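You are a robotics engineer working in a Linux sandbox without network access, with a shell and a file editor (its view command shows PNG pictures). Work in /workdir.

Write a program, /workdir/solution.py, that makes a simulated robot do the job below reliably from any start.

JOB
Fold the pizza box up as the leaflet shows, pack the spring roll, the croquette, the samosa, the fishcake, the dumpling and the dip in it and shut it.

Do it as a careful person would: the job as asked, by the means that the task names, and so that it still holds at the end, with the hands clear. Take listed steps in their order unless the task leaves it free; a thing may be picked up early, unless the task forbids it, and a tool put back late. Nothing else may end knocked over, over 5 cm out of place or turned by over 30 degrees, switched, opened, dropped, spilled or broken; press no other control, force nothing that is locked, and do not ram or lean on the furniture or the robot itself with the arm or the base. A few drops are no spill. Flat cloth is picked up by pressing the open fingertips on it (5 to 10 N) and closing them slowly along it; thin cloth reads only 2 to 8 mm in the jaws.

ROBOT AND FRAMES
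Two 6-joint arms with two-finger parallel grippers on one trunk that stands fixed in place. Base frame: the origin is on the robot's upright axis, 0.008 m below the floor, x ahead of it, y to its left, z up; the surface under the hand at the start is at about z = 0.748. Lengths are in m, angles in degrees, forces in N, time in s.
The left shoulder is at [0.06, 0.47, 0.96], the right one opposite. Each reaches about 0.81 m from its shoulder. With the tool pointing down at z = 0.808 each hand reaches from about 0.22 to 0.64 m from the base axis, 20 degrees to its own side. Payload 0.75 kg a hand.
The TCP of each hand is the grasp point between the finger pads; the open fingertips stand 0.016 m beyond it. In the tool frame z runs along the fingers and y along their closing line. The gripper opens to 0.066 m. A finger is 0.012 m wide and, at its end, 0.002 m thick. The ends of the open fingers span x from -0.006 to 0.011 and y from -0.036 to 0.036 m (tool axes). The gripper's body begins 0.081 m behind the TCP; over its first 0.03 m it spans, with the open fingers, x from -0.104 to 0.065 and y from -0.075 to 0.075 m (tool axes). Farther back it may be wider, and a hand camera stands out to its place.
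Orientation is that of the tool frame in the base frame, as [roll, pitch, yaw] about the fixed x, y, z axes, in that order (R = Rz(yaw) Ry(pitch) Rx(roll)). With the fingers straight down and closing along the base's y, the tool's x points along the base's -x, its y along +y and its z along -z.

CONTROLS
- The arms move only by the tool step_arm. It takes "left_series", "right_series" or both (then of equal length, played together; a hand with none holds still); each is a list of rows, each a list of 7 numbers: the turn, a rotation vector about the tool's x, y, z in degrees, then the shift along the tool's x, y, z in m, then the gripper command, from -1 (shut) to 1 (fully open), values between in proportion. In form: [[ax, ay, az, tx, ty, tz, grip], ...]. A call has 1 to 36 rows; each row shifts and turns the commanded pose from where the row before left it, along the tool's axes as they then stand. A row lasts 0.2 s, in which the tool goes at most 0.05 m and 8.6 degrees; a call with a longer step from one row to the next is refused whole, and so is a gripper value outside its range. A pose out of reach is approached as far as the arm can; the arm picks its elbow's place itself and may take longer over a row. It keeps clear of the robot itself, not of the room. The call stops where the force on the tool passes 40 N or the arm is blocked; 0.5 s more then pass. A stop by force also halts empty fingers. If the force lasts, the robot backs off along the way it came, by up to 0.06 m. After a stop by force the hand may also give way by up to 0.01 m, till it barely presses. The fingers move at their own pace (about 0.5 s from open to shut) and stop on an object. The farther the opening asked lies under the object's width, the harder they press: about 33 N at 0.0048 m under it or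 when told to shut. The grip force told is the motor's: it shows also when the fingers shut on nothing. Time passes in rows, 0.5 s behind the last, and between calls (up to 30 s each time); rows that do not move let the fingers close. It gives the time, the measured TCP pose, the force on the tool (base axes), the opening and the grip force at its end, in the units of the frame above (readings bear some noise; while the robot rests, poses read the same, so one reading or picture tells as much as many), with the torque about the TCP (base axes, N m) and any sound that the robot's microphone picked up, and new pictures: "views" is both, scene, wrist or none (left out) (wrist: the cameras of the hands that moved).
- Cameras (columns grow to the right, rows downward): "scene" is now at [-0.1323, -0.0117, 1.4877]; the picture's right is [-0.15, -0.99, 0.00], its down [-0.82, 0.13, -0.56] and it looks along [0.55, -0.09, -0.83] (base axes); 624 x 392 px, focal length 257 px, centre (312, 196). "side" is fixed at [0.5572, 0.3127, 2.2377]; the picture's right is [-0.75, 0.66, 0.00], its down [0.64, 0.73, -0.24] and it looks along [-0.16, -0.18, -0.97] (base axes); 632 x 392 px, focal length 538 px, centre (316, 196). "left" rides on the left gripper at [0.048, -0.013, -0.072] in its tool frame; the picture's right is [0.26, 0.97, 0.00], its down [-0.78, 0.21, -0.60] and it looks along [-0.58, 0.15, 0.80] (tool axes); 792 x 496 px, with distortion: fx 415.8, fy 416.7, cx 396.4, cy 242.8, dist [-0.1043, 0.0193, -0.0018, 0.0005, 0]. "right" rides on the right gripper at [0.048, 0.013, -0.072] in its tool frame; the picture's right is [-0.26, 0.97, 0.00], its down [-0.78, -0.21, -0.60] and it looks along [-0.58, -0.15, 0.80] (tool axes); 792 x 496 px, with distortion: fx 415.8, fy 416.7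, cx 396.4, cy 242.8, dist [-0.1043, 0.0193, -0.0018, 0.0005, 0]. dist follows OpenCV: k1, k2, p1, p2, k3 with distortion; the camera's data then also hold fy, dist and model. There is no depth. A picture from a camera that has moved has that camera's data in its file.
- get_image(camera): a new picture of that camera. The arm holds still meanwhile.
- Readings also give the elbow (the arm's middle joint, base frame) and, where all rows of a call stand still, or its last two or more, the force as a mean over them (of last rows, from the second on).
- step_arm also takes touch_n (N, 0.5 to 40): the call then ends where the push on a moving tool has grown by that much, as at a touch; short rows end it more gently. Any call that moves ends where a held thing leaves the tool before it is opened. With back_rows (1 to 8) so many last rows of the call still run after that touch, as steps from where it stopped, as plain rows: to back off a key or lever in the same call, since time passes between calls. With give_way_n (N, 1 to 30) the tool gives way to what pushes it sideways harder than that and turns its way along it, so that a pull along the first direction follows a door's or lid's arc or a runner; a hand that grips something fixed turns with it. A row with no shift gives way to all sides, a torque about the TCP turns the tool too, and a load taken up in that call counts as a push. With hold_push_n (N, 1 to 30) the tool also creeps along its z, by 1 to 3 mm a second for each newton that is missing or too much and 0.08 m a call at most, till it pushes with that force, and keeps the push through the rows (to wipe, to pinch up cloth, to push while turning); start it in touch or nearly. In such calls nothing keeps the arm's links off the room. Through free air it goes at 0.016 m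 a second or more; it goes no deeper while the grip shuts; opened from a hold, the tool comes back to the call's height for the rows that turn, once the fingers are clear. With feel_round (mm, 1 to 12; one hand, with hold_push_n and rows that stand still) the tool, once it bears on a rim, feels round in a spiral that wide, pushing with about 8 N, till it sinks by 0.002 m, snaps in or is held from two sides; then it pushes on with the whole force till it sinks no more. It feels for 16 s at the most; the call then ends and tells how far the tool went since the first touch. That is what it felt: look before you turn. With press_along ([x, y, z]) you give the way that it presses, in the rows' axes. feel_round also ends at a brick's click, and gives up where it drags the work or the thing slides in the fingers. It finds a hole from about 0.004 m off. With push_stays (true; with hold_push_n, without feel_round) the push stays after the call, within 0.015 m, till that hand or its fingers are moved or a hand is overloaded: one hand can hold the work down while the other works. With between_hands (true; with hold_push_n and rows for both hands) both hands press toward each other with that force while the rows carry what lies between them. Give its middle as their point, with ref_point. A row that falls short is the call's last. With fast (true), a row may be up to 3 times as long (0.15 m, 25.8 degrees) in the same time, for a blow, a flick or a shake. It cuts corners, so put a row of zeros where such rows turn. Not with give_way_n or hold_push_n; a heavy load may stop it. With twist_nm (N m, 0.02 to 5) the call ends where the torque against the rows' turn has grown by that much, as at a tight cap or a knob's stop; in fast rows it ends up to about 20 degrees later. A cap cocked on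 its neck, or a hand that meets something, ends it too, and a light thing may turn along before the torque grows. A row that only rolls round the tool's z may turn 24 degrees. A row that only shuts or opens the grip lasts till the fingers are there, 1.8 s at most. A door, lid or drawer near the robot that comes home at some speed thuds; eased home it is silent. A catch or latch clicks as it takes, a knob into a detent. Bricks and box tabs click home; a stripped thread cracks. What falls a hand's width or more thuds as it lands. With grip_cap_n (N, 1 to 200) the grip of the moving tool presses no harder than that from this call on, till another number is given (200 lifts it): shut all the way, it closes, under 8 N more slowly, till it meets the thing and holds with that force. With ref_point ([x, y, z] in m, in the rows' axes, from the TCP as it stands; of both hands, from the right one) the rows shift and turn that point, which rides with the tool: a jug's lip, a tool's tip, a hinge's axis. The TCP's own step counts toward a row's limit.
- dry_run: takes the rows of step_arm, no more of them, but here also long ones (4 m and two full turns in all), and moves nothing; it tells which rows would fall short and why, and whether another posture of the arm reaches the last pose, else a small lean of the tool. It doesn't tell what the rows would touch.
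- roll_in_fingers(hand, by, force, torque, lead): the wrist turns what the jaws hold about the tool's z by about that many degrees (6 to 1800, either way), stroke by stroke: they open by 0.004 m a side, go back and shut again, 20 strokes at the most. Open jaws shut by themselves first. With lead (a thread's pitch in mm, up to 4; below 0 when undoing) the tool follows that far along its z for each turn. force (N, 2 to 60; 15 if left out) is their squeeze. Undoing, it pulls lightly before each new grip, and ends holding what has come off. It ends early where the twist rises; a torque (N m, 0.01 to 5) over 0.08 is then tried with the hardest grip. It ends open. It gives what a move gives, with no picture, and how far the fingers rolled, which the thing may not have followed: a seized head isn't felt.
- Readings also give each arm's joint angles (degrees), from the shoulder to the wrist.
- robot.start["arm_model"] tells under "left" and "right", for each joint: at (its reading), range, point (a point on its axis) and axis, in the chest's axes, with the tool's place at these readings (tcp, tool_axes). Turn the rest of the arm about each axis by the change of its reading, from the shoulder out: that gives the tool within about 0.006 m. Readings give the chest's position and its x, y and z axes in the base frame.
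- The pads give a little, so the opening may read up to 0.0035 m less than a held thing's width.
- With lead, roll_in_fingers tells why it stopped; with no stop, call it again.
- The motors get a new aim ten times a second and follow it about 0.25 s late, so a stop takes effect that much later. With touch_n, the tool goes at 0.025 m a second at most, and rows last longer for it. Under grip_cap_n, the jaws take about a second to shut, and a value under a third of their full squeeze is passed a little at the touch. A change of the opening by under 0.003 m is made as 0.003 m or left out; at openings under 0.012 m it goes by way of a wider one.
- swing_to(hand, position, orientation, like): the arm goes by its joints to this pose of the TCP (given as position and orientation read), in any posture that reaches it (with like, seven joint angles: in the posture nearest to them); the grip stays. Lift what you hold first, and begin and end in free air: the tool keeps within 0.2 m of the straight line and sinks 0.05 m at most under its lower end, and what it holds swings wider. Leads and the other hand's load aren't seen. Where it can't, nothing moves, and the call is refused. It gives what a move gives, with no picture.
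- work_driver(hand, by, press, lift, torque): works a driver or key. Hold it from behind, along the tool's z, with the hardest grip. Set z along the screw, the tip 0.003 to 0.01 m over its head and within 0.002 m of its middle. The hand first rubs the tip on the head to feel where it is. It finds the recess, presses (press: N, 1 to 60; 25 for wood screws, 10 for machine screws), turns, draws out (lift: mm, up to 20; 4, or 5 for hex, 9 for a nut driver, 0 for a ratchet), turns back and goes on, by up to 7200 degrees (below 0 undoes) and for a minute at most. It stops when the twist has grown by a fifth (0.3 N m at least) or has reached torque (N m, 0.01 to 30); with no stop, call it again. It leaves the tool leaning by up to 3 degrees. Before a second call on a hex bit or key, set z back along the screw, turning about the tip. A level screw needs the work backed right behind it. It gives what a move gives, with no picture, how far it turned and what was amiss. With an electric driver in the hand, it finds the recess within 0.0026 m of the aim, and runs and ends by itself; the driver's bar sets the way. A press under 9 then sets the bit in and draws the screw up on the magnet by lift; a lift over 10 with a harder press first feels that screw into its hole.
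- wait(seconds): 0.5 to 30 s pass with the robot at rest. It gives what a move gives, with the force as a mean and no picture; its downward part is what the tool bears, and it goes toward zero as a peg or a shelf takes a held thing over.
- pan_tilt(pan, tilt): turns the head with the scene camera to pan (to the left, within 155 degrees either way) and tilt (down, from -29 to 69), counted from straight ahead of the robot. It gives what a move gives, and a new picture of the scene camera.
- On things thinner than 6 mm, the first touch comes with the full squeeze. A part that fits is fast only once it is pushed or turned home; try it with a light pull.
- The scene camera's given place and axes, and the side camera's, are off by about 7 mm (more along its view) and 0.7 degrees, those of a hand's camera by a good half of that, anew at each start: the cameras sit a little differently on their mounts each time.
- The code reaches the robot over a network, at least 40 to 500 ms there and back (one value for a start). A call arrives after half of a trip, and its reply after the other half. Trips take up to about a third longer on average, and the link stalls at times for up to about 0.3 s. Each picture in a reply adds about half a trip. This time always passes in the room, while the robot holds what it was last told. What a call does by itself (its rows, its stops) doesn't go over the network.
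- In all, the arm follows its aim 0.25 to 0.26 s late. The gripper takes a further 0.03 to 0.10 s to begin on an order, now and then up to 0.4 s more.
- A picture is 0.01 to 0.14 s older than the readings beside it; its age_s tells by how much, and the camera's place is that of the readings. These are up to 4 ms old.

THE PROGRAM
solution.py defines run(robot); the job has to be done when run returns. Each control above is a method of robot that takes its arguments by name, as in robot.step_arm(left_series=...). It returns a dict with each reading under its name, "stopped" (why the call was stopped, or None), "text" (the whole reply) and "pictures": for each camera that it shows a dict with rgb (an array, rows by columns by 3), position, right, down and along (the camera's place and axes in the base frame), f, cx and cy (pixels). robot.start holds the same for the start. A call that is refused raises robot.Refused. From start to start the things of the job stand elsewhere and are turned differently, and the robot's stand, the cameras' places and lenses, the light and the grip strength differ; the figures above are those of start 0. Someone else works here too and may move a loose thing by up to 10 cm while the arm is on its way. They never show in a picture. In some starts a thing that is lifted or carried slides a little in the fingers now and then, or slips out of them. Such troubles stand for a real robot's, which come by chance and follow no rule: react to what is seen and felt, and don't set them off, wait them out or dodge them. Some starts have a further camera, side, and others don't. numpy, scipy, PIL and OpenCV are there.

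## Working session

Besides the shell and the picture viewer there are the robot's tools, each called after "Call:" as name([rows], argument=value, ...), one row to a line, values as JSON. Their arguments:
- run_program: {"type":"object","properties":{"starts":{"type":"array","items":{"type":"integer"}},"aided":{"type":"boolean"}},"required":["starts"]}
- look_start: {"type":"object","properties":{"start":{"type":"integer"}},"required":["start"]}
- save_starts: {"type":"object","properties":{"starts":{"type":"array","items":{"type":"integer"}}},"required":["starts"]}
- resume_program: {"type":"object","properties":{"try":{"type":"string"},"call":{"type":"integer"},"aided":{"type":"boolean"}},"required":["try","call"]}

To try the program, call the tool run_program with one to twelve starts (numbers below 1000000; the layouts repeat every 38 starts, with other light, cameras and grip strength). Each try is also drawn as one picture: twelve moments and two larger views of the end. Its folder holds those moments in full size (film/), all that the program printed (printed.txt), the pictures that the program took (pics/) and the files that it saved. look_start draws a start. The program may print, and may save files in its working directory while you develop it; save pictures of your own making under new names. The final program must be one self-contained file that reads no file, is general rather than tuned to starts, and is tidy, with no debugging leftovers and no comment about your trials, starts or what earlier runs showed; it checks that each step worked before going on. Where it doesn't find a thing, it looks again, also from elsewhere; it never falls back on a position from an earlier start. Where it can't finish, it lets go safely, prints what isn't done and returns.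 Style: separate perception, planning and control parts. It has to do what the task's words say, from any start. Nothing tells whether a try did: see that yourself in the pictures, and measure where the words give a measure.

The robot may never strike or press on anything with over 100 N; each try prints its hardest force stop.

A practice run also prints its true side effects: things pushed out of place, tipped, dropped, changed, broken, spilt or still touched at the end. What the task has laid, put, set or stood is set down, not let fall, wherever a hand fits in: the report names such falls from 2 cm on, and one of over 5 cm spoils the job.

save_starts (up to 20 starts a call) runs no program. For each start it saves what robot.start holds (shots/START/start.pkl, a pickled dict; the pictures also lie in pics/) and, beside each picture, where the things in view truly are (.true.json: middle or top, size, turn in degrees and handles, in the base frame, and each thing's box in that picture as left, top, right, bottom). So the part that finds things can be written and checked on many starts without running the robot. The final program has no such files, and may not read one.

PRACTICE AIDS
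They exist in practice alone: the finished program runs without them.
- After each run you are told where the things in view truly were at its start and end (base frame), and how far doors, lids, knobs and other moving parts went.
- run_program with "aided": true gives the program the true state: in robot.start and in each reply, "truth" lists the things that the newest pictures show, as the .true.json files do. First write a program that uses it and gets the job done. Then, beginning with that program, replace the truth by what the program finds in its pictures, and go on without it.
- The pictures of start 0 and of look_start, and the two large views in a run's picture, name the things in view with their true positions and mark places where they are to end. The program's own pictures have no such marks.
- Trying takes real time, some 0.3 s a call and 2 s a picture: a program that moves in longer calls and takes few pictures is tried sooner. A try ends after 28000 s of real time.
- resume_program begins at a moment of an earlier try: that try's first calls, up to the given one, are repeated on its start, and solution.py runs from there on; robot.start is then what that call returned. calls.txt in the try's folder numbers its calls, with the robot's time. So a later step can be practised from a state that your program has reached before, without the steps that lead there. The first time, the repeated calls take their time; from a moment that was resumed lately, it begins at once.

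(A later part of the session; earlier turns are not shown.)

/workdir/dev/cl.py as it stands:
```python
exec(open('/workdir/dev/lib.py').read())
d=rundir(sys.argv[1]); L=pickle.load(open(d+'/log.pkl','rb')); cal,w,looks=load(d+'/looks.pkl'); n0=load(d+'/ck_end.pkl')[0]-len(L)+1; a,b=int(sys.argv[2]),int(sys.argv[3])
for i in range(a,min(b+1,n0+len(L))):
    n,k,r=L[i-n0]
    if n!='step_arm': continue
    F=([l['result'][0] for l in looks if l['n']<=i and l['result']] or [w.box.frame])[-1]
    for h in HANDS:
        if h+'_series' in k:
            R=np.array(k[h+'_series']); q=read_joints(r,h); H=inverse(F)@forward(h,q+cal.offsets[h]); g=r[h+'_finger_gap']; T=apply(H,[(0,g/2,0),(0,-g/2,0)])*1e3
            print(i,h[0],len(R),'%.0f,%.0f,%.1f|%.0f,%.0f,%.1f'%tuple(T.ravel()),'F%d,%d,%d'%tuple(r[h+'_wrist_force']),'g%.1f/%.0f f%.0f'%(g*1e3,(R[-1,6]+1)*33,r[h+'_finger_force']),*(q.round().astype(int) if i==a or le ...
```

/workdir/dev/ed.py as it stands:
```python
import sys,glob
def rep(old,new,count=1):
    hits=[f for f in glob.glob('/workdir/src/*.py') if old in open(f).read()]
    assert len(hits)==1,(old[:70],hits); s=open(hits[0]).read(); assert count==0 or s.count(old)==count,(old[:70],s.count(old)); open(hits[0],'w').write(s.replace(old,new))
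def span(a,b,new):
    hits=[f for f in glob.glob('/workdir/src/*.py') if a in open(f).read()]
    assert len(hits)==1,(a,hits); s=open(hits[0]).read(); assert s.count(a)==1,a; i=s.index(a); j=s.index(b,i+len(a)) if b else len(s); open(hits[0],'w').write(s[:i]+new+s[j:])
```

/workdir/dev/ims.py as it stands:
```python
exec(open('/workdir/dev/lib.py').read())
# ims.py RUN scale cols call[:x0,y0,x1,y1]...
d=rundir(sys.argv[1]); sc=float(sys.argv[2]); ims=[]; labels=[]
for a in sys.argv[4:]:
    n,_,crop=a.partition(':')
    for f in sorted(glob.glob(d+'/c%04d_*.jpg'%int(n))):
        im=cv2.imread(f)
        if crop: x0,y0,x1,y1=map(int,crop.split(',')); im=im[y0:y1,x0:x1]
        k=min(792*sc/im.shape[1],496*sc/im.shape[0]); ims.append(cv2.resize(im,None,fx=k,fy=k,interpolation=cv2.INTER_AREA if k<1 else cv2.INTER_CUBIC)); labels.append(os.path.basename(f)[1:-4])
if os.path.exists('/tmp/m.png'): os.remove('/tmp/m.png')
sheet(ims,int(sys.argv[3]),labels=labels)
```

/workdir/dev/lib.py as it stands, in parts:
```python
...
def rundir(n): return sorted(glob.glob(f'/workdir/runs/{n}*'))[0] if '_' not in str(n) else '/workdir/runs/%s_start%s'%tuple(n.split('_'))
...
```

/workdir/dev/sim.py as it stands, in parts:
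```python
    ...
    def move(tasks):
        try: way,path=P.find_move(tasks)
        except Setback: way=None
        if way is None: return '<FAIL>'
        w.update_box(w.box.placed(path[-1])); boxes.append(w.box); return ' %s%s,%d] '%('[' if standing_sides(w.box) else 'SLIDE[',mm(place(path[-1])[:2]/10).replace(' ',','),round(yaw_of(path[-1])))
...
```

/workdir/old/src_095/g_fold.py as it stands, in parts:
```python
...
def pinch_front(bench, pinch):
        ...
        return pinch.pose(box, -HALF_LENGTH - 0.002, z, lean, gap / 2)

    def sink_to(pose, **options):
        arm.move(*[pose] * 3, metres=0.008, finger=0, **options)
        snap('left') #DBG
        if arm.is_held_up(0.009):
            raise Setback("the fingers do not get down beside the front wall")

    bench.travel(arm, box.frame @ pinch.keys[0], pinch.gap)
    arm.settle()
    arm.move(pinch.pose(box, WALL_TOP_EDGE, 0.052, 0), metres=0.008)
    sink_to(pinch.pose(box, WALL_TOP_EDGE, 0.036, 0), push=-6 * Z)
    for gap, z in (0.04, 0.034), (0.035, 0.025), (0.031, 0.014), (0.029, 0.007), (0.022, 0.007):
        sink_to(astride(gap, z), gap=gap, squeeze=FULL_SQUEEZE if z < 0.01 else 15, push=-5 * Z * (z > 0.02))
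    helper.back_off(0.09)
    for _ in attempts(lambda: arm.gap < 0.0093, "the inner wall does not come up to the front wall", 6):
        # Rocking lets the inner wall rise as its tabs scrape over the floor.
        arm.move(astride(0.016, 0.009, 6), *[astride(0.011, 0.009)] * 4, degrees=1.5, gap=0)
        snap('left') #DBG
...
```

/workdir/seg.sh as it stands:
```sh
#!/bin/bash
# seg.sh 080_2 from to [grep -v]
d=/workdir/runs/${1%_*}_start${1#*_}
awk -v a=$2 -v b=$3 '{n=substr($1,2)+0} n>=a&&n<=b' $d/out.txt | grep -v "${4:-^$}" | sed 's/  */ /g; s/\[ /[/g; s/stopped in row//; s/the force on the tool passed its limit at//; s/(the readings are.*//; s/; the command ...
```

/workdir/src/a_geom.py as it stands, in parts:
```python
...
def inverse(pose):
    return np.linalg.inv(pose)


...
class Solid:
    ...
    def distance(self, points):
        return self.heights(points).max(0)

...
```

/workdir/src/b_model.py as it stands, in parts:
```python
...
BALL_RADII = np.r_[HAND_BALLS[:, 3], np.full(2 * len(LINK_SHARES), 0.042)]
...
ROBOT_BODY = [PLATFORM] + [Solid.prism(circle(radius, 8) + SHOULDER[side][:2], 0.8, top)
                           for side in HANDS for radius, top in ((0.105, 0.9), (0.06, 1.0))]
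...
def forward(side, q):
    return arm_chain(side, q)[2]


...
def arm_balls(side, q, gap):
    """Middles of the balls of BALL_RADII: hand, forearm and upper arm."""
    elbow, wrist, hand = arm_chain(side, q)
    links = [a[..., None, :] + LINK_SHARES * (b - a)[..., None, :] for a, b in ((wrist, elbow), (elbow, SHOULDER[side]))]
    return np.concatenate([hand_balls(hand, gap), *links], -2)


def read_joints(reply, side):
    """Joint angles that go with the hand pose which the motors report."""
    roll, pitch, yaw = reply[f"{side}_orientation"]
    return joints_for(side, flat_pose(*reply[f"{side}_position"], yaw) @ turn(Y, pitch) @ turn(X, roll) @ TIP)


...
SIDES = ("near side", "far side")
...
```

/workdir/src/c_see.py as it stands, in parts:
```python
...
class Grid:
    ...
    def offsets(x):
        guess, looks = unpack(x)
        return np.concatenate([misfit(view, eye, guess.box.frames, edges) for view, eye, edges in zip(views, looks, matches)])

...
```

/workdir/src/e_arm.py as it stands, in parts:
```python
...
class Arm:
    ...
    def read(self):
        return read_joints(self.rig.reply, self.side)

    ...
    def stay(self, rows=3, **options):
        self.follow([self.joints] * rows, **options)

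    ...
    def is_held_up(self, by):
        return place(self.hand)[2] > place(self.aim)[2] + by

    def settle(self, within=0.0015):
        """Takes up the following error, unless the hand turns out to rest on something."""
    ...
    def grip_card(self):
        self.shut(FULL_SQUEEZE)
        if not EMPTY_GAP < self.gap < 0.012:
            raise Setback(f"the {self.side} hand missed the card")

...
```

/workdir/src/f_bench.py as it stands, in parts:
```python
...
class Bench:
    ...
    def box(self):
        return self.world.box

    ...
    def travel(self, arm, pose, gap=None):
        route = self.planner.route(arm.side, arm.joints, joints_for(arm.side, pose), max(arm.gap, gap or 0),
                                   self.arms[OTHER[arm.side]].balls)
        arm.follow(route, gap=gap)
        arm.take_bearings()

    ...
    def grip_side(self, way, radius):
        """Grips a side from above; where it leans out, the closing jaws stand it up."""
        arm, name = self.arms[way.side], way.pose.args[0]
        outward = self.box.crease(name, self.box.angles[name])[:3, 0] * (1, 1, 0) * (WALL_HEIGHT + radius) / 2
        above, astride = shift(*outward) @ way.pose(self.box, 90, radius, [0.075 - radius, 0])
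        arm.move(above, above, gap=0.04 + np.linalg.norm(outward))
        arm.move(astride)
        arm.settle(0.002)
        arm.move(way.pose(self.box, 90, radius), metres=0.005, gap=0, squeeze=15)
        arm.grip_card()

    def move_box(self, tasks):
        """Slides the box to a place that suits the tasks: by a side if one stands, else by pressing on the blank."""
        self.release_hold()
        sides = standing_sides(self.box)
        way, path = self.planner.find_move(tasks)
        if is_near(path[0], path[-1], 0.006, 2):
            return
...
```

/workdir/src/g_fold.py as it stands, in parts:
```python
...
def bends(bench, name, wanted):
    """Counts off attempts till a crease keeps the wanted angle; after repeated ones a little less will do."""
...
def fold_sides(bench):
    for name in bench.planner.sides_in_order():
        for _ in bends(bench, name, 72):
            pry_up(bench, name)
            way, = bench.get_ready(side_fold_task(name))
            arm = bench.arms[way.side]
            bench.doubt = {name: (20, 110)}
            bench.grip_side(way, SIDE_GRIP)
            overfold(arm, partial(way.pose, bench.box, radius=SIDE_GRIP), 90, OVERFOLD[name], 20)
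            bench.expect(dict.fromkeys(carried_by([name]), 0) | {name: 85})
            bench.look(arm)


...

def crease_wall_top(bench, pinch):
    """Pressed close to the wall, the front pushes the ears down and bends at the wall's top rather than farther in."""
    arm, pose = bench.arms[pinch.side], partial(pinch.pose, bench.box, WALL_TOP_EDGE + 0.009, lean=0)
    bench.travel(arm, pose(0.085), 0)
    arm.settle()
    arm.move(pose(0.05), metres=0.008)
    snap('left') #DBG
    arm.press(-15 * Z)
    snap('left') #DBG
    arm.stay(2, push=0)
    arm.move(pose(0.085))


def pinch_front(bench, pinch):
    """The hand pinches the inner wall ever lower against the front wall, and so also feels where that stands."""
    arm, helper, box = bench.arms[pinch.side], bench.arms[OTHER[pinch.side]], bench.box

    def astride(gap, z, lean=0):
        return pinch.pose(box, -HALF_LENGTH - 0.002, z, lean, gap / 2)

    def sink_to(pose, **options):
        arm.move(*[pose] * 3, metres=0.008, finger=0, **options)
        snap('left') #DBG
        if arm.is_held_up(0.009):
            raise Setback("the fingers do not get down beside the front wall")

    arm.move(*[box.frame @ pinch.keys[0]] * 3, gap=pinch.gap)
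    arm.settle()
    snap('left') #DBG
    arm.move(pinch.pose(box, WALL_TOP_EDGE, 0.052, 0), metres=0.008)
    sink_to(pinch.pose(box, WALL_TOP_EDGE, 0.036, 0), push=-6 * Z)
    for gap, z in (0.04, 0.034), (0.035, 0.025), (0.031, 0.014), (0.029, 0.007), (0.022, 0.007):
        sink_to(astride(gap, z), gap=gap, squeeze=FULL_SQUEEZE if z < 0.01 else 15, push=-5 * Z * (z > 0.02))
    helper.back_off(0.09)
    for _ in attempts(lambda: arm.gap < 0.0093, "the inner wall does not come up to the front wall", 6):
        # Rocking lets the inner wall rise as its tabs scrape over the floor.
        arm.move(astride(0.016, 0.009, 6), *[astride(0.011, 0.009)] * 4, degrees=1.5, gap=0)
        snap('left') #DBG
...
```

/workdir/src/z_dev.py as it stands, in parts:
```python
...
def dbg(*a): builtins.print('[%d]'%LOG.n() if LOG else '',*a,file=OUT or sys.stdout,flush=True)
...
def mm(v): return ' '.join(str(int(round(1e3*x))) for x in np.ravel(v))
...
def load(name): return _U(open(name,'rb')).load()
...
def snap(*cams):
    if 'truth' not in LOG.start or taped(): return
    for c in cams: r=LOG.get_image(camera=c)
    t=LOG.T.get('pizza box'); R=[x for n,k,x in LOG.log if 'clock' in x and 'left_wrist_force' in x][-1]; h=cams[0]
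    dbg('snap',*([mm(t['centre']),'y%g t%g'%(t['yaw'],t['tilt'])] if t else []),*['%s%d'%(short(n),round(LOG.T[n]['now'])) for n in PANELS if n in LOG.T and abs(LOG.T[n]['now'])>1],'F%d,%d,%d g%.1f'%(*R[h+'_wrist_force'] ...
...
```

Call:
resume_program(try="095_start329", call=647, aided=true)

```text
start 329: the program ran to its end; ended at 1161 s after 20 calls; force stops 0; side effects: pizza box inner is still touched; picture: runs/099_start329/film.png
truly, at the start (base frame, m): pizza box middle [0.348, 0.246, 0.737], turned -7.0 degrees; spring roll middle [0.386, -0.098, 0.757], turned -180.0 degrees; pizza box inside top [0.348, 0.247, 0.738], turned -7.0 degrees; croquette middle [0.342, -0.163, 0.758], turned 171.0 degrees; samosa middle [0.426, -0.183, 0.755], turned -174.0 degrees; fishcake middle [0.331, -0.242, 0.754], turned 176.0 degrees; dumpling middle [0.415, -0.263, 0.758], turned 168.0 degrees; dip middle [0.37, -0.33, 0.761], turned -169.0 degrees; chopping board middle [0.378, -0.215, 0.74], turned 176.0 degrees; pizza box inner wall middle [0.324, 0.058, 0.737], turned to 0.0 degrees (shut 90.0, open 0.0); pizza box wall top middle [0.327, 0.086, 0.737], turned to -0.0 degrees (shut 90.0, open 0.0); pizza box front wall middle [0.331, 0.115, 0.737], turned to -0.0 degrees (shut 90.0, open 0.0); pizza box right front ear middle [0.457, 0.098, 0.737], turned to -0.0 degrees (shut 90.0, open 0.0); pizza box left front ear middle [0.205, 0.13, 0.737], turned to -0.0 degrees (shut 90.0, open 0.0); pizza box right side middle [0.474, 0.23, 0.737], turned to 0.0 degrees (shut 90.0, open 0.0); pizza box leaflet middle [0.634, 0.126, 0.868], turned -90.0 degrees
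truly, at the end (base frame, m): pizza box middle [0.384, 0.229, 0.737], turned 2.0 degrees; spring roll middle [0.386, -0.098, 0.757], turned -180.0 degrees; pizza box inside top [0.384, 0.231, 0.738], turned 2.0 degrees; croquette middle [0.342, -0.163, 0.758], turned 171.0 degrees; samosa middle [0.426, -0.183, 0.755], turned -174.0 degrees; fishcake middle [0.331, -0.242, 0.754], turned 176.0 degrees; dumpling middle [0.415, -0.263, 0.758], turned 168.0 degrees; dip middle [0.37, -0.33, 0.761], turned -169.0 degrees; pizza box left front ear middle [0.314, 0.131, 0.763], turned to 105.6 degrees (shut 90.0, open 0.0); pizza box wall top middle [0.388, 0.126, 0.79], turned to 44.8 degrees (shut 90.0, open 0.0); pizza box front wall middle [0.388, 0.123, 0.762], turned to 91.0 degrees (shut 90.0, open 0.0); pizza box inner wall middle [0.387, 0.154, 0.794], turned to 40.4 degrees (shut 90.0, open 0.0); pizza box left side middle [0.281, 0.225, 0.762], turned to 87.6 degrees (shut 90.0, open 0.0); pizza box right side middle [0.489, 0.234, 0.762], turned to 81.5 degrees (shut 90.0, open 0.0); pizza box left back ear middle [0.306, 0.328, 0.763], turned to 92.2 degrees (shut 90.0, open 0.0); pizza box right back ear middle [0.457, 0.334, 0.766], turned to 93.2 degrees (shut 90.0, open 0.0)
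truly, parts that move: pizza box inner wall turns from 90 (shut) to 0 (open) degrees: 0 at the start, 0 to 40.4 on the way, 40.4 at the end; pizza box wall top turns from 90 (shut) to 0 (open) degrees: -0 at the start, -0 to 44.8 on the way, 44.8 at the end; pizza box front wall turns from 90 (shut) to 0 (open) degrees: -0 at the start, -0 to 91.2 on the way, 91 at the end; pizza box right front ear turns from 90 (shut) to 0 (open) degrees: -0 at the start, -0 to 97.9 on the way, 97.6 at the end; pizza box left front ear turns from 90 (shut) to 0 (open) degrees: -0 at the start, -0 to 110.2 on the way, 105.6 at the end; pizza box right side turns from 90 (shut) to 0 (open) degrees: 0 at the start, 0 to 81.5 on the way, 81.5 at the end; pizza box left side turns from 90 (shut) to 0 (open) degrees: 88.9 at the start, 87.6 to 88.9 on the way, 87.6 at the end; pizza box left back ear turns from 90 (shut) to 0 (open) degrees: 92.2 at the start, 92.2 to 92.2 on the way, 92.2 at the end
```

```bash
cd /workdir; cut -c1-120 runs/099_start329/out.txt | grep -v STOPPED| head -50; python3 dev/ims.py 099_329 0.8 2 648 $(grep snap runs/099_start329/out.txt | sed -n '3p;5p;7p' | sed -E 's/\[([0-9]+)\].*/\1/')
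```

```text
[626] ready r[-0.068,0] l[ns,-0.04,0,1] l[0.068,0] l[0,90]
[650] snap 384 229 737 y2 t0 fw91 wt44 iw40 ns89 nfe110 nbe92 fs81 F-6,-6,6 g52.5
[650] margin 31.644368913384284 60 -32 73
[653] snap 384 229 737 y2 t0 fw91 wt44 iw40 ns88 nfe109 fs81 ffe98 fbe93 F-4,0,1 g66.0
[655] snap 384 229 737 y2 t0 fw91 wt45 iw40 ns88 nfe109 fs81 ffe98 fbe93 F-4,0,2 g66.0
[656] margin 12.39825397567725 -60 -32 73
[658] snap 384 229 737 y2 t0 fw91 wt45 iw40 ns88 nfe107 nbe92 fs82 ffe98 F4,0,-2 g66.0
[660] snap 384 229 737 y2 t0 fw91 wt45 iw40 ns88 nfe107 nbe92 fs82 ffe98 F-2,1,2 g66.0
[661] margin 30.367396474794845 -145 -84 92
[664] snap 384 229 737 y2 t0 fw91 wt45 iw40 ns88 nfe106 nbe92 fs82 fbe93 F0,0,2 g66.0
[666] snap 384 229 737 y2 t0 fw91 wt45 iw40 ns88 nfe106 nbe92 fs82 fbe93 F0,-1,2 g66.0
[667] CK end t=1161 real=41
```

View /tmp/m.png

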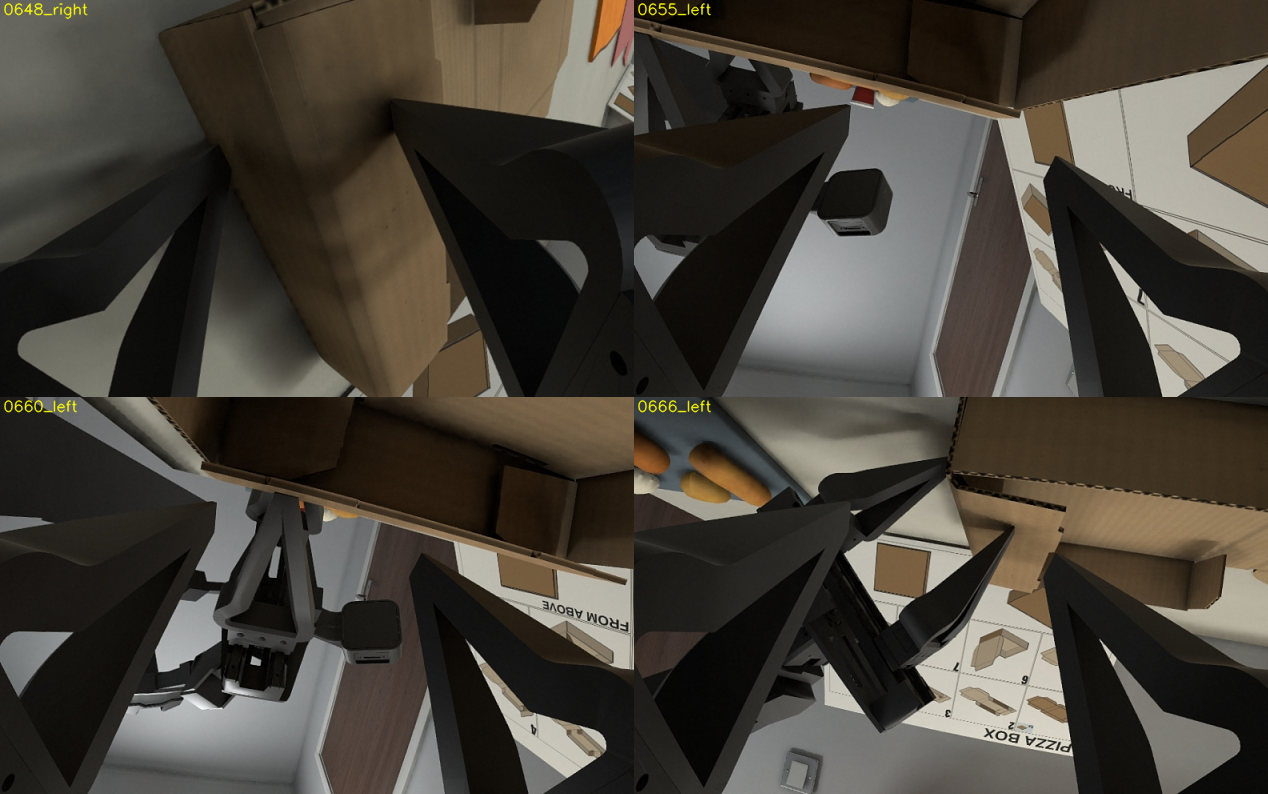

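```bash
cd /workdir && cat > dev/sides.py <<'E'
import pickle,glob,sys
for d in sorted(sum([glob.glob('/workdir/runs/%s*'%a) for a in sys.argv[1:]],[])):
    L=pickle.load(open(d+'/log.pkl','rb'))
    for nm in 'left','right':
        s=''; on=False; last=None; t=0
        for i,(n,k,r) in enumerate(L):
            t=r.get('clock',t); T={x['name']:x for x in (r.get('truth',[]) if r.get('pictures') else [])}
            if T.get('pizza box front wall',{}).get('now',0)>30: break
            a=T.get(f'pizza box {nm} side',{}).get('now')
            if a is None: continue
            if a>110: on=True; t0=t
            if on and (last is None or abs(a-last)>0.75): s+=' %d:%.0f'%(t-t0,a); last=a
        print(d[-3:],nm[0],s)
E
python3 dev/sides.py 090 088_start30 | cut -c1-200
```

```text
t30 l  0:139 6:83 85:90 92:83 210:89 217:83 294:89 299:86 305:89
t30 r  0:141 7:84 283:83 440:88 447:84 540:90 547:84
t28 l  0:138 7:83 157:82 389:89 397:83 546:89 554:83 631:89 640:86 646:90
t28 r  0:142 7:84 180:89 188:85 273:89 281:85
t29 l  0:138 7:82 242:82 389:89 396:82 507:89 514:83 623:89 629:86 636:90
t29 r  0:142 7:84 136:88 143:85 231:90 239:85
t32 l  0:139 7:83 67:89 103:83 237:88 244:83 323:89 331:86 338:89
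t32 r  0:140 7:84 352:83 545:88 552:84 638:88 645:84
t33 l  0:138 7:82 70:90 77:82 230:89 238:82 316:89 322:86 329:89
t33 r  0:141 7:84 257:83 475:90 482:84 571:88 578:84
t35 l  0:137 6:82 97:88 103:82 211:88 218:82 296:88 302:86 308:89
t35 r  0:141 6:84 233:83 476:88 482:84 569:90 576:84
t36 l  0:133 9:79 229:78 416:79 489:90 498:79 623:88 632:79 718:89 726:86 735:90
t36 r  0:141 9:84 207:89 216:84 309:90 318:85
t76 l  0:138 6:82 87:90 94:82 204:88 211:83 289:89 296:86 302:90
t76 r  0:141 6:84 312:83 472:90 479:84 564:91 570:84
t77 l  0:139 7:83 99:90 107:83 274:89 282:83 392:89 401:87 407:90
t77 r  0:140 8:84 497:88 505:84 656:88 664:84
t78 l  0:137 7:82 186:81 396:90 403:82 513:88 521:82 600:88 608:86 615:89
t78 r  0:141 7:84 163:90 170:84 256:89 263:85
t79 l  0:137 9:82 250:81 425:90 435:82 564:88 574:82 698:89 710:86 720:89
t79 r  0:141 10:84 164:89 174:84 273:89 283:85
t80 l  0:138 8:82 75:90 84:82 245:89 253:82 336:89 344:86 352:90
t80 r  0:140 8:83 270:82 554:87 562:83 652:88 660:83
t81 l  0:139 7:83
t81 r 
```

```bash
cd /workdir && W=130 ./seg.sh 095_329 200 300 "g6[0-9]\.\|g5[0-9]\."; for r in 310 311 312 313 314 316 317 318 324 325 331; do echo $r $(grep -o "[ ][nf]s=[78][0-9]" runs/095_start$r/out.txt | tr -d '\n'); done
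```

```text
[220] look 11 box 305 265 y-12.7 fs=36
[220] ready l[fs,-0.07,0,1]
[241] look 12 box 302 267 y-13.1 fs=54
[246] look 13 box 302 266 y-13.2
[246] ready l[fs,-0.05,0,1]
[259] look 14 box 309 266 y-14.2 fs=79
[259] MOVE l[fs,-0.05,0,1] to 413 362 -32
[271] blocked settle 4 3
[277] look 15 box 411 356 y-31.5 fs=80
[282] look 16 box 412 357 y-31.5
[282] ready l[nbe,0,0,1] l[ns,-0.1,-9,1]
310 ns=82 fs=84 ns=81 fs=84 ns=81 fs=85 ns=82 fs=84
311 fs=84 fs=83 ns=82 ns=83 fs=83 ns=82 fs=76 ns=84 fs=84 ns=83 fs=85
312 ns=82 ns=81 fs=83 ns=84 ns=81 fs=84 fs=80 ns=85 fs=79
313 fs=83 fs=83 ns=85 ns=82 fs=83 ns=83 fs=84 ns=83 fs=84
314 fs=84 fs=84 ns=82 ns=82 fs=84 ns=81 fs=86 ns=80 ns=83 fs=84 fs=87
316 ns=81 ns=82 ns=82 fs=85 ns=81 fs=84 ns=78 fs=85 ns=82 fs=86
317 ns=81 ns=82 ns=82 fs=83 ns=81 fs=83 ns=82 fs=83 fs=82 ns=81 fs=82 fs=83
318 ns=81 ns=82 fs=85 ns=81 fs=85 ns=81 fs=87 ns=82 fs=86
324 ns=83 ns=83 ns=83 fs=84 ns=82 fs=85 ns=83 fs=85 ns=85 fs=84
325 fs=85 fs=85 ns=81 ns=80 fs=85 ns=78 fs=87 ns=78 ns=82 fs=86
331 fs=84 fs=82 fs=85 ns=82 ns=83 fs=84 ns=82 fs=84 ns=83 fs=84 ns=84 ns=83 fs=84 fs=83
```

```bash
cd /workdir && for d in runs/090_start* runs/088_start*; do echo ${d: -2} $(awk '/CK 1 /{exit} 1' $d/out.txt | grep -o "[ ][nf]s=[789][0-9]/[0-9]*" | tr -d '\n'); done; python3 dev/cl.py 095_329 247 256 q| cut -c1-130;  python3 dev/cl.py 090_36 $(grep -n "snap.* ns13" runs/090_start36/out.txt | sed -E 's/.*\[([0-9]+)\].*/\1/' | awk '{print $1-6, $1}') q | cut -c1-130
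```

```text
28 ns=83/83 ns=81/83 fs=84/84
29 ns=83/82 ns=81/82 fs=83/84
32 fs=85/84 fs=85/84 ns=81/83
33 fs=85/84 fs=86/84 ns=81/82
35 fs=84/84 fs=85/84 ns=82/82
36 ns=79/79 ns=79/79 fs=84/84
76 fs=84/84 fs=84/84 ns=83/82
77 fs=84/84 fs=82/84 fs=83/84 ns=83/83
78 ns=82/82 ns=81/82 fs=85/84
79 ns=80/82 ns=80/82 fs=85/84
80 fs=84/83 fs=85/83 ns=81/82
81 ns=83/83
11 ns=82/81 ns=80/81 fs=85/84
16 fs=84/84 fs=82/84 ns=84/82
17 fs=85/83 fs=85/83 ns=81/82
18 ns=82/82 ns=83/82 fs=85/84
19 fs=85/84 ns=73/83
22 ns=82/82 ns=82/82 ns=82/82 fs=85/84
24 ns=82/82 ns=82/82 fs=84/84
26 ns=82/82 ns=81/82 fs=84/84
28 ns=82/82 ns=83/82 fs=83/82
29 ns=79/78 ns=77/78 fs=85/84
30 fs=84/84 fs=84/84 ns=82/83
31 ns=82/82 ns=82/82 fs=85/84
247 l 2 152,-49,74.1|91,-49,73.9 F-4,3,1 g60.5/61 f0 -40 29 95 2 55 64 
248 l 3 152,-49,20.2|91,-49,20.1 F0,-1,1 g60.5/61 f0 -40 36 96 2 48 64 
249 l 5 110,-49,21.3|93,-49,21.2 F0,0,2 g16.3/0 f10 -41 33 101 2 45 63 
250 l 4 102,-52,28.7|100,-52,28.6 F0,0,6 g2.2/0 f30 -42 32 101 2 46 63 
251 l 10 108,-52,40.3|98,-53,27.5 F-3,4,29 g15.8/0 f30 -57 32 133 128 43 -77 
253 l 10 112,-54,28.4|110,-54,28.2 F-1,1,11 g1.9/0 f30 -42 31 103 5 40 60 
254 l 3 127,-55,30.4|98,-54,27.4 F2,0,0 g29.9/30 f0 -42 31 103 4 40 60 
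255 l 3 117,-51,66.7|87,-50,64.6 F4,-3,-2 g29.9/30 f0 -42 26 103 4 47 61 
205 l 4 -98,49,20.6|-94,49,20.7 F-1,1,3 g3.8/0 f6 -45 35 100 -29 31 -119 
206 l 4 -98,49,20.6|-94,49,20.7 F-1,1,3 g3.8/0 f7 -45 35 100 -29 31 -119 
207 l 10 -84,48,18.0|-81,48,15.1 F-7,4,4 g3.8/0 f7 -31 65 55 -49 91 -122 
```

```bash
cd /workdir && python3 - <<'E'
exec(open('dev/ed.py').read())
span('def crease_wall_top(bench, pinch):','def pinch_front(bench, pinch):','')
rep('        crease_wall_top(bench, pinch)\n','')
rep('''    arm.move(*[box.frame @ pinch.keys[0]] * 3, gap=pinch.gap)
    arm.settle()
    snap('left') #DBG
''','''    bench.travel(arm, box.frame @ pinch.keys[0], pinch.gap)
    arm.settle()
''')
rep('bends(bench, name, 72)','bends(bench, name, 80.5)')
rep('''gap=0, squeeze=15)
        arm.grip_card()
''','''gap=0, squeeze=15)
        arm.grip_card()
        if arm.is_held_up(0.0035):  # the rising side has taken the hand along
            dbg('reseat',mm(arm.lag)) #DBG
            arm.stay(gap=0.012)
            arm.settle(0.002)
            arm.grip_card()
            dbg('reseated',mm(arm.lag)) #DBG
''')
E
diff old/src_095/g_fold.py src/g_fold.py
cat > dev/sg.py <<'E'
exec(open('/workdir/dev/lib.py').read())
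for d in sorted(sum([glob.glob('/workdir/runs/%s*'%a) for a in sys.argv[1:]],[])):
  L=pickle.load(open(d+'/log.pkl','rb')); cal,w,looks=load(d+'/looks.pkl'); s=d[-3:]
  end=load(d+'/ck_1.pkl')[0] if os.path.exists(d+'/ck_1.pkl') else len(L)
  for i,(n,k,r) in enumerate(L[:end]):
    if n=='wait' and k['seconds']==20:
      F=[l for l in looks if l['n']<=i and l['result']][-1]['result'][0]; A=[l for l in looks if l['n']>i and l['result']][0]['result'][1]
      h='left' if 'left_series' in L[i-1][1] else 'right'; r=L[i-2][2]; H=inverse(F)@forward(h,read_joints(r,h)+cal.offsets[h]); r2=L[i-1][2]
      s+=' | x%d z%.1f g%.1f -> g%.1f F%d set %.0f'%(H[0,3]*1e3,H[2,3]*1e3,r[h+'_finger_gap']*1e3,r2[h+'_finger_gap']*1e3,np.linalg.norm(r2[h+'_wrist_force']),A[SIDES[int(H[0,3]>0)]])
  print(s)
E
python3 dev/sg.py 095 090
```

```text
98c98
<         for _ in bends(bench, name, 72):
---
>         for _ in bends(bench, name, 80.5):
181d180
<             snap('left') #DBG
183d181
<             snap('left') #DBG
185d182
<             snap('left') #DBG
t28 | x-95 z21.9 g1.9 -> g2.1 F8 set 83 | x101 z29.7 g1.9 -> g2.3 F13 set 84
t29 | x-93 z22.1 g2.0 -> g2.0 F9 set 83 | x103 z28.6 g2.0 -> g2.3 F12 set 83
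t32 | x104 z33.2 g1.8 -> g2.2 F8 set 85 | x-96 z20.1 g1.8 -> g2.2 F8 set 81
t33 | x104 z28.6 g2.0 -> g2.2 F8 set 85 | x-96 z20.3 g2.0 -> g2.1 F8 set 81
t35 | x101 z28.3 g2.0 -> g12.2 F22 set 84 | x-94 z22.8 g2.2 -> g2.2 F7 set 82
t36 | x-96 z20.6 g3.8 -> g3.8 F9 set 79 | x103 z28.0 g1.9 -> g2.3 F14 set 84
t76 | x98 z28.2 g2.1 -> g2.1 F15 set 84 | x-94 z23.5 g1.8 -> g2.1 F6 set 83
t77 | x101 z25.6 g2.0 -> g2.0 F12 set 84 | x-97 z22.4 g2.0 -> g2.0 F6 set 83
t78 | x-97 z18.1 g4.8 -> g2.3 F8 set 82 | x103 z27.6 g2.1 -> g2.3 F14 set 85
t79 | x-94 z22.0 g1.9 -> g2.6 F7 set 80 | x101 z26.6 g2.2 -> g2.6 F12 set 85
t80 | x98 z31.5 g2.4 -> g11.9 F21 set 84 | x-93 z23.0 g3.4 -> g2.4 F7 set 81
t81 | x-90 z26.8 g1.9 -> g2.1 F8 set 83
310 | x-98 z20.9 g1.9 -> g2.3 F7 set 82 | x105 z29.4 g1.9 -> g2.3 F12 set 84
311 | x102 z25.1 g2.0 -> g2.0 F12 set 84 | x-91 z25.6 g2.0 -> g2.0 F10 set 82
312 | x-94 z22.3 g2.0 -> g2.2 F9 set 82 | x104 z28.2 g2.0 -> g2.5 F11 set 83
313 | x100 z25.3 g2.0 -> g2.3 F12 set 83 | x-94 z22.0 g2.0 -> g2.0 F8 set 85
314 | x102 z22.0 g3.3 -> g2.4 F8 set 84 | x-93 z23.4 g2.1 -> g2.1 F8 set 82
316 | x-96 z21.2 g2.0 -> g2.0 F8 set 81 | x102 z27.7 g2.0 -> g2.2 F9 set 85
317 | x-96 z20.0 g3.4 -> g2.4 F9 set 81 | x100 z31.9 g8.5 -> g18.5 F22 set 63 | x101 z21.6 g3.7 -> g2.4 F12 set 83
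318 | x-93 z23.7 g2.0 -> g2.0 F7 set 81 | x106 z31.1 g2.0 -> g2.3 F8 set 85
324 | x-95 z20.9 g1.8 -> g2.1 F6 set 83 | x103 z26.0 g1.8 -> g2.1 F15 set 84
325 | x101 z27.3 g7.2 -> g2.9 F10 set 85 | x-96 z21.5 g2.0 -> g2.0 F6 set 81
329 | x101 z28.7 g2.2 -> g15.8 F30 set 79 | x-93 z22.3 g1.9 -> g2.0 F7 set 84
331 | x95 z30.4 g3.1 -> g2.4 F19 set 84 | x-94 z23.1 g2.0 -> g2.0 F6 set 82
```

```bash
cd /workdir && grep -h "leant" runs/0{85,88,90,95}_*/out.txt | cut -c1-100; grep -l leant runs/0{85,88,90,95}_*/out.txt; python3 dev/cl.py 095_331 746 760 q | cut -c1-130; python3 - <<'E'
exec(open('/workdir/dev/lib.py').read())
for run,a,b in ('095_331',750,757),('095_317',702,709):
  d=rundir(run); L=pickle.load(open(d+'/log.pkl','rb')); cal,w,looks=load(d+'/looks.pkl')
  for i in range(a,b):
    n,k,r=L[i]
    if n=='step_arm':
        q=read_joints(r,'left')+cal.offsets['left']; B=arm_balls('left',q,r['left_finger_gap']); C=np.array([S.distance(B)-BALL_RADII for S in ROBOT_BODY])[:,:-6]; s,j=np.unravel_index(C.argmin(),C.shape)
        print(i,list(k)[0][0],q.round(),'solid',s,'ball',j,mm(B[j]),'clr',mm(C.min()))
E
```

```text
[653] NOTE the left forearm leant on something, up to 11 N 
[707] NOTE the left forearm leant on something, up to 7 N 
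[677] NOTE the left forearm leant on something, up to 11 N 
[682] NOTE the left forearm leant on something, up to 5 N 
[685] NOTE the left forearm leant on something, up to 9 N 
[651] NOTE the left forearm leant on something, up to 8 N 
[706] NOTE the left forearm leant on something, up to 6 N 
[754] NOTE the left forearm leant on something, up to 11 N 
runs/085_start7/out.txt
runs/088_start24/out.txt
runs/088_start26/out.txt
runs/088_start30/out.txt
runs/088_start31/out.txt
runs/095_start317/out.txt
runs/095_start331/out.txt
746 l 8 -49,388,4.0|-49,388,4.0 F1,3,-3 g0.0/0 f23 58 34 118 -29 64 68 
747 r 6 -99,-51,30.2|-97,-51,30.2 F-3,-7,2 g2.0/0 f29 63 62 52 46 35 -62 
748 r 3 -99,-51,30.0|-97,-51,30.0 F2,0,9 g2.0/0 f29 63 62 52 46 35 -61 
749 r 3 -99,-51,30.0|-97,-51,30.0 F3,5,17 g2.0/0 f28 63 62 52 46 35 -61 
750 l 29 -48,184,34.9|-48,184,34.9 F-1,-1,3 g0.0/0 f23 32 28 140 -61 59 75 
751 l 2 -49,185,12.7|-49,185,12.7 F0,2,0 g0.0/0 f23 28 28 141 -62 51 75 
752 r 2 -99,-51,30.1|-97,-51,30.1 F1,0,0 g2.0/0 f29 63 62 52 46 35 -61 
753 r 11 -100,-59,40.6|-98,-59,40.6 F4,8,-6 g2.0/0 f29 61 58 65 80 31 -96 
754 l 16 -48,137,18.5|-48,137,18.5 F2,2,-5 g0.0/0 f23 17 26 144 -73 49 74 
755 r 9 -98,-50,33.2|-96,-50,33.2 F-3,-9,3 g2.0/0 f29 63 62 52 46 35 -61 
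756 r 3 -99,-51,30.5|-97,-51,30.5 F0,-2,7 g2.0/0 f29 63 62 52 45 35 -61 
757 r 3 -99,-51,30.4|-97,-51,30.4 F0,-1,16 g2.0/0 f29 63 62 52 45 35 -61 
758 l 7 -48,112,34.8|-48,112,34.8 F1,6,0 g0.0/0 f23 11 21 145 -76 49 69 
759 l 3 -49,109,35.4|-49,109,35.4 F2,4,-5 g0.0/0 f22 10 21 145 -77 48 69 
750 l [ 32.  28. 140. -61.  61.  78.] solid 0 ball 24 238 510 828 clr 45
751 l [ 28.  28. 141. -62.  53.  77.] solid 0 ball 24 238 504 817 clr 45
752 r [ 28.  28. 141. -62.  52.  77.] solid 0 ball 24 238 504 817 clr 45
753 r [ 28.  28. 141. -62.  52.  77.] solid 0 ball 24 238 504 817 clr 45
754 l [ 17.  26. 144. -73.  50.  77.] solid 0 ball 24 246 456 823 clr 53
755 r [ 17.  26. 144. -73.  50.  77.] solid 0 ball 24 246 456 823 clr 53
756 r [ 17.  26. 144. -73.  50.  77.] solid 0 ball 24 246 456 823 clr 53
702 l [ 13.  41. 103. -49.  68.  54.] solid 2 ball 35 296 525 1147 clr 141
703 l [ 13.  40. 103. -49.  67.  53.] solid 2 ball 35 294 523 1150 clr 139
704 r [ 13.  40. 103. -49.  67.  53.] solid 2 ball 35 294 523 1150 clr 139
705 r [ 13.  40. 103. -49.  67.  53.] solid 2 ball 35 293 522 1151 clr 138
706 l [  6.  38. 107. -53.  63.  51.] solid 2 ball 35 289 495 1161 clr 124
707 r [  6.  38. 107. -53.  63.  51.] solid 2 ball 35 289 495 1161 clr 123
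708 r [  6.  38. 107. -53.  63.  51.] solid 2 ball 35 289 495 1161 clr 123
```

```bash
cd /workdir && cat src/a_geom.py | head -60; cat src/d_zfood.py
```

```text
"""Folds a flat pizza box blank, packs six foods in it and shuts it.

The parts, in this order: geometry, models of the robot and the things,
perception, planning, and control (one arm, then the job).
"""

import re
from collections import namedtuple
from contextlib import suppress
from functools import cache, cached_property, partial, reduce
from itertools import combinations, product

import cv2
import numpy as np
from scipy.ndimage import distance_transform_edt, label, map_coordinates
from scipy.optimize import least_squares
from scipy.signal import fftconvolve
from scipy.sparse.csgraph import shortest_path
from scipy.spatial import ConvexHull
from scipy.spatial.distance import cdist
from scipy.spatial.transform import Rotation


class Setback(Exception):
    """Something could not be found, planned or done."""


# ===========================================================================
# Geometry (metres and degrees; poses are 4 x 4 matrices or stacks of them)
# ===========================================================================

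X, Y, Z = np.eye(3)
SAME = np.eye(4)


def unit(v):
    v = np.asarray(v, float)
    return v / np.maximum(np.linalg.norm(v, axis=-1, keepdims=True), 1e-12)


def shift(x=0.0, y=0.0, z=0.0):
    pose = np.tile(SAME, np.broadcast(x, y, z).shape + (1, 1))
    pose[..., 0, 3], pose[..., 1, 3], pose[..., 2, 3] = x, y, z
    return pose


def turn(axis, degrees):
    x, y, z = axis
    cross = np.array([[0, -z, y, 0], [z, 0, -x, 0], [-y, x, 0, 0], [0, 0, 0, 0]])
    angle = np.radians(np.asarray(degrees, float))[..., None, None]
    return SAME + np.sin(angle) * cross + (1 - np.cos(angle)) * (cross @ cross)


def flat_pose(x, y, z, yaw):
    return shift(x, y, z) @ turn(Z, yaw)


def step_pose(step):
    """Pose from a rotation vector and a shift."""
    pose = shift(*step[3:])
# ===========================================================================
# Planning: taking the foods to the box
# ===========================================================================

CARRY_HEIGHT = 0.07  # of a food's underside over the table
FOOD_HOVER = shift(0.022, 0, -0.075)  # from a grip to where the hand's camera sees the whole food
Stage = namedtuple("Stage", "merit side grip goal")  # the hand's pose in the food's frame, and the food's next frame


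def width_of(name):
    return np.ptp(FOODS[name].outline[:, 1])


def grips_on(name):
    """Hand poses in a food's frame, and the merit of each: the more upright the better."""
    step, height = FOODS[name].grip_step, np.clip(FOODS[name].height / 2, 0.01, 0.012)
    turns = product(range(0, 360, step), (0, -15, 15, -25, 25, -33, 33), (0, -15, 15, -28, 28) if step == 180 else [0])
    yaw, pitch, roll = np.transpose([angles for angles in turns if np.hypot(*angles[1:]) < 34])
    poses = flat_pose(0, 0, height, yaw) @ turn(Y, pitch) @ turn(X, roll) @ DOWN @ shift(z=0.0065 - abs(roll) / 20000)
    return poses, 1 - (pitch / 55) ** 2 - (roll / 40) ** 2


def carry_path(world, start, goal):
    """A food's frames on its level way from over the start to over the goal."""
    start, goal = [shift(z=world.table_height + CARRY_HEIGHT - frame[2, 3]) @ frame for frame in (start, goal)]
    return np.array([start, *between(start, goal, 0.02, 6)])


class FoodPlanner:
    """Finds the hand, the grip and the place for one food's next move."""

    def __init__(self, planner, name):
        self.planner, self.world, self.name = planner, planner.world, name
        self.grips, self.grip_merits = grips_on(name)
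        self.others = [FOOD_SOLIDS[other].at(frame) for other, frame in self.world.foods.items() if other != name]
        self.things = [(LEAFLET.at(self.world.leaflet), 0.015)]
        self.things += [(solid, -0.005) for solid in self.others + self.world.box.solids[1:]]

    def ease(self, side, poses):
        poses = np.stack([poses, poses @ FOOD_HOVER, shift(z=CARRY_HEIGHT) @ poses])
        ease = np.zeros(poses.shape[1:-2])
        able = joint_margin(joints_for(side, poses)).min(0) > 0
        if able.any():
            ease[able] = self.planner.ease(side, poses[:, able], width_of(self.name) + 0.008, self.things).min(0)
        return np.where(ease > 0.2, np.minimum(ease, 0.7), 0)

    def can_carry(self, side, grip, start, goal):
        q = joints_for(side, carry_path(self.world, start, goal) @ grip) - self.planner.calibration.offsets[side]
        return joint_margin(q).min() > 0 and abs(np.diff(q, axis=0)).max() < 40

    def free(self, frames):
        """Those of the frames at which the food touches no other."""
        rim = apply(frames, np.vstack([rim_of(FOODS[self.name].outline, 0.004)[0], np.zeros(3)]))
        return frames[np.min([solid.distance(rim).min(-1) for solid in self.others + ROBOT_BODY], axis=0) > 0.003]

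    def best_stage(self, start, goals):
        stages = []
        for side in HANDS:
            merits = self.ease(side, start @ self.grips) * self.grip_merits
            grips = self.grips[merits > 0]
            merits = self.ease(side, goals[:, None] @ grips) * merits[merits > 0]
            merits *= 1 - abs(yaw_of(inverse(start) @ goals))[:, None] / 900
            stages += [Stage(merits[i, j], side, grips[j], goals[i]) for i, j in np.argwhere(merits > 0)]
        stages.sort(key=lambda stage: -stage.merit)
        return next((stage for stage in stages if self.can_carry(stage.side, stage.grip, start, stage.goal)), None)

    def slots(self):
        """The food's frames at its place in the box or, if that is taken, at the nearest free one."""
        slot = np.array(FOODS[self.name].slot)
        yaws = (90, 270) if FOODS[self.name].period == 180 else range(0, 360, 30)
        for spot in [slot, *sorted(product(np.linspace(-0.05, 0.05, 11), repeat=2), key=lambda s: np.linalg.norm(s - slot))]:
            frames = self.free(self.world.box.frame @ flat_pose(*spot, CARD / 2, yaws))
            if len(frames):
                return frames
        raise Setback(f"there is no room for the {self.name} in the box")

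    def is_home(self):
        return np.linalg.norm(place(self.world.foods[self.name]) - place(self.slots()[0])) < 0.02

    def halfway_places(self):
        """Places on the board or in the box where one hand can leave the food for the other, the likeliest first."""
        spots = [self.world.board @ shift(x, y, BOARD_HEIGHT)
                 for x, y in product(np.linspace(-0.06, 0.06, 5), np.linspace(-0.12, 0.12, 9))]
        spots += [self.world.box.frame @ shift(x, y, CARD / 2) for x, y in product((-0.04, 0), (-0.04, -0.01))]
        spots.sort(key=lambda spot: max(np.linalg.norm(place(spot) - SHOULDER[side]) for side in HANDS))
        places = [self.free(spot @ turn(Z, range(0, 360, 30))) for spot in spots]
        return [frames for frames in places if len(frames)][:12]

    def next_stage(self):
        """The move to the food's slot or, if no hand can make that, to a place from which one can."""
        start, slots = self.world.foods[self.name], self.slots()
        stage = self.best_stage(start, slots)
        for frames in [] if stage else self.halfway_places():
            onward = [self.best_stage(frame, slots) is not None for frame in frames]
            stage = self.best_stage(start, frames[onward])
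            if stage:
                break
        if stage is None:
            raise Setback(f"no hand can take the {self.name} to the box")
        return stage
```

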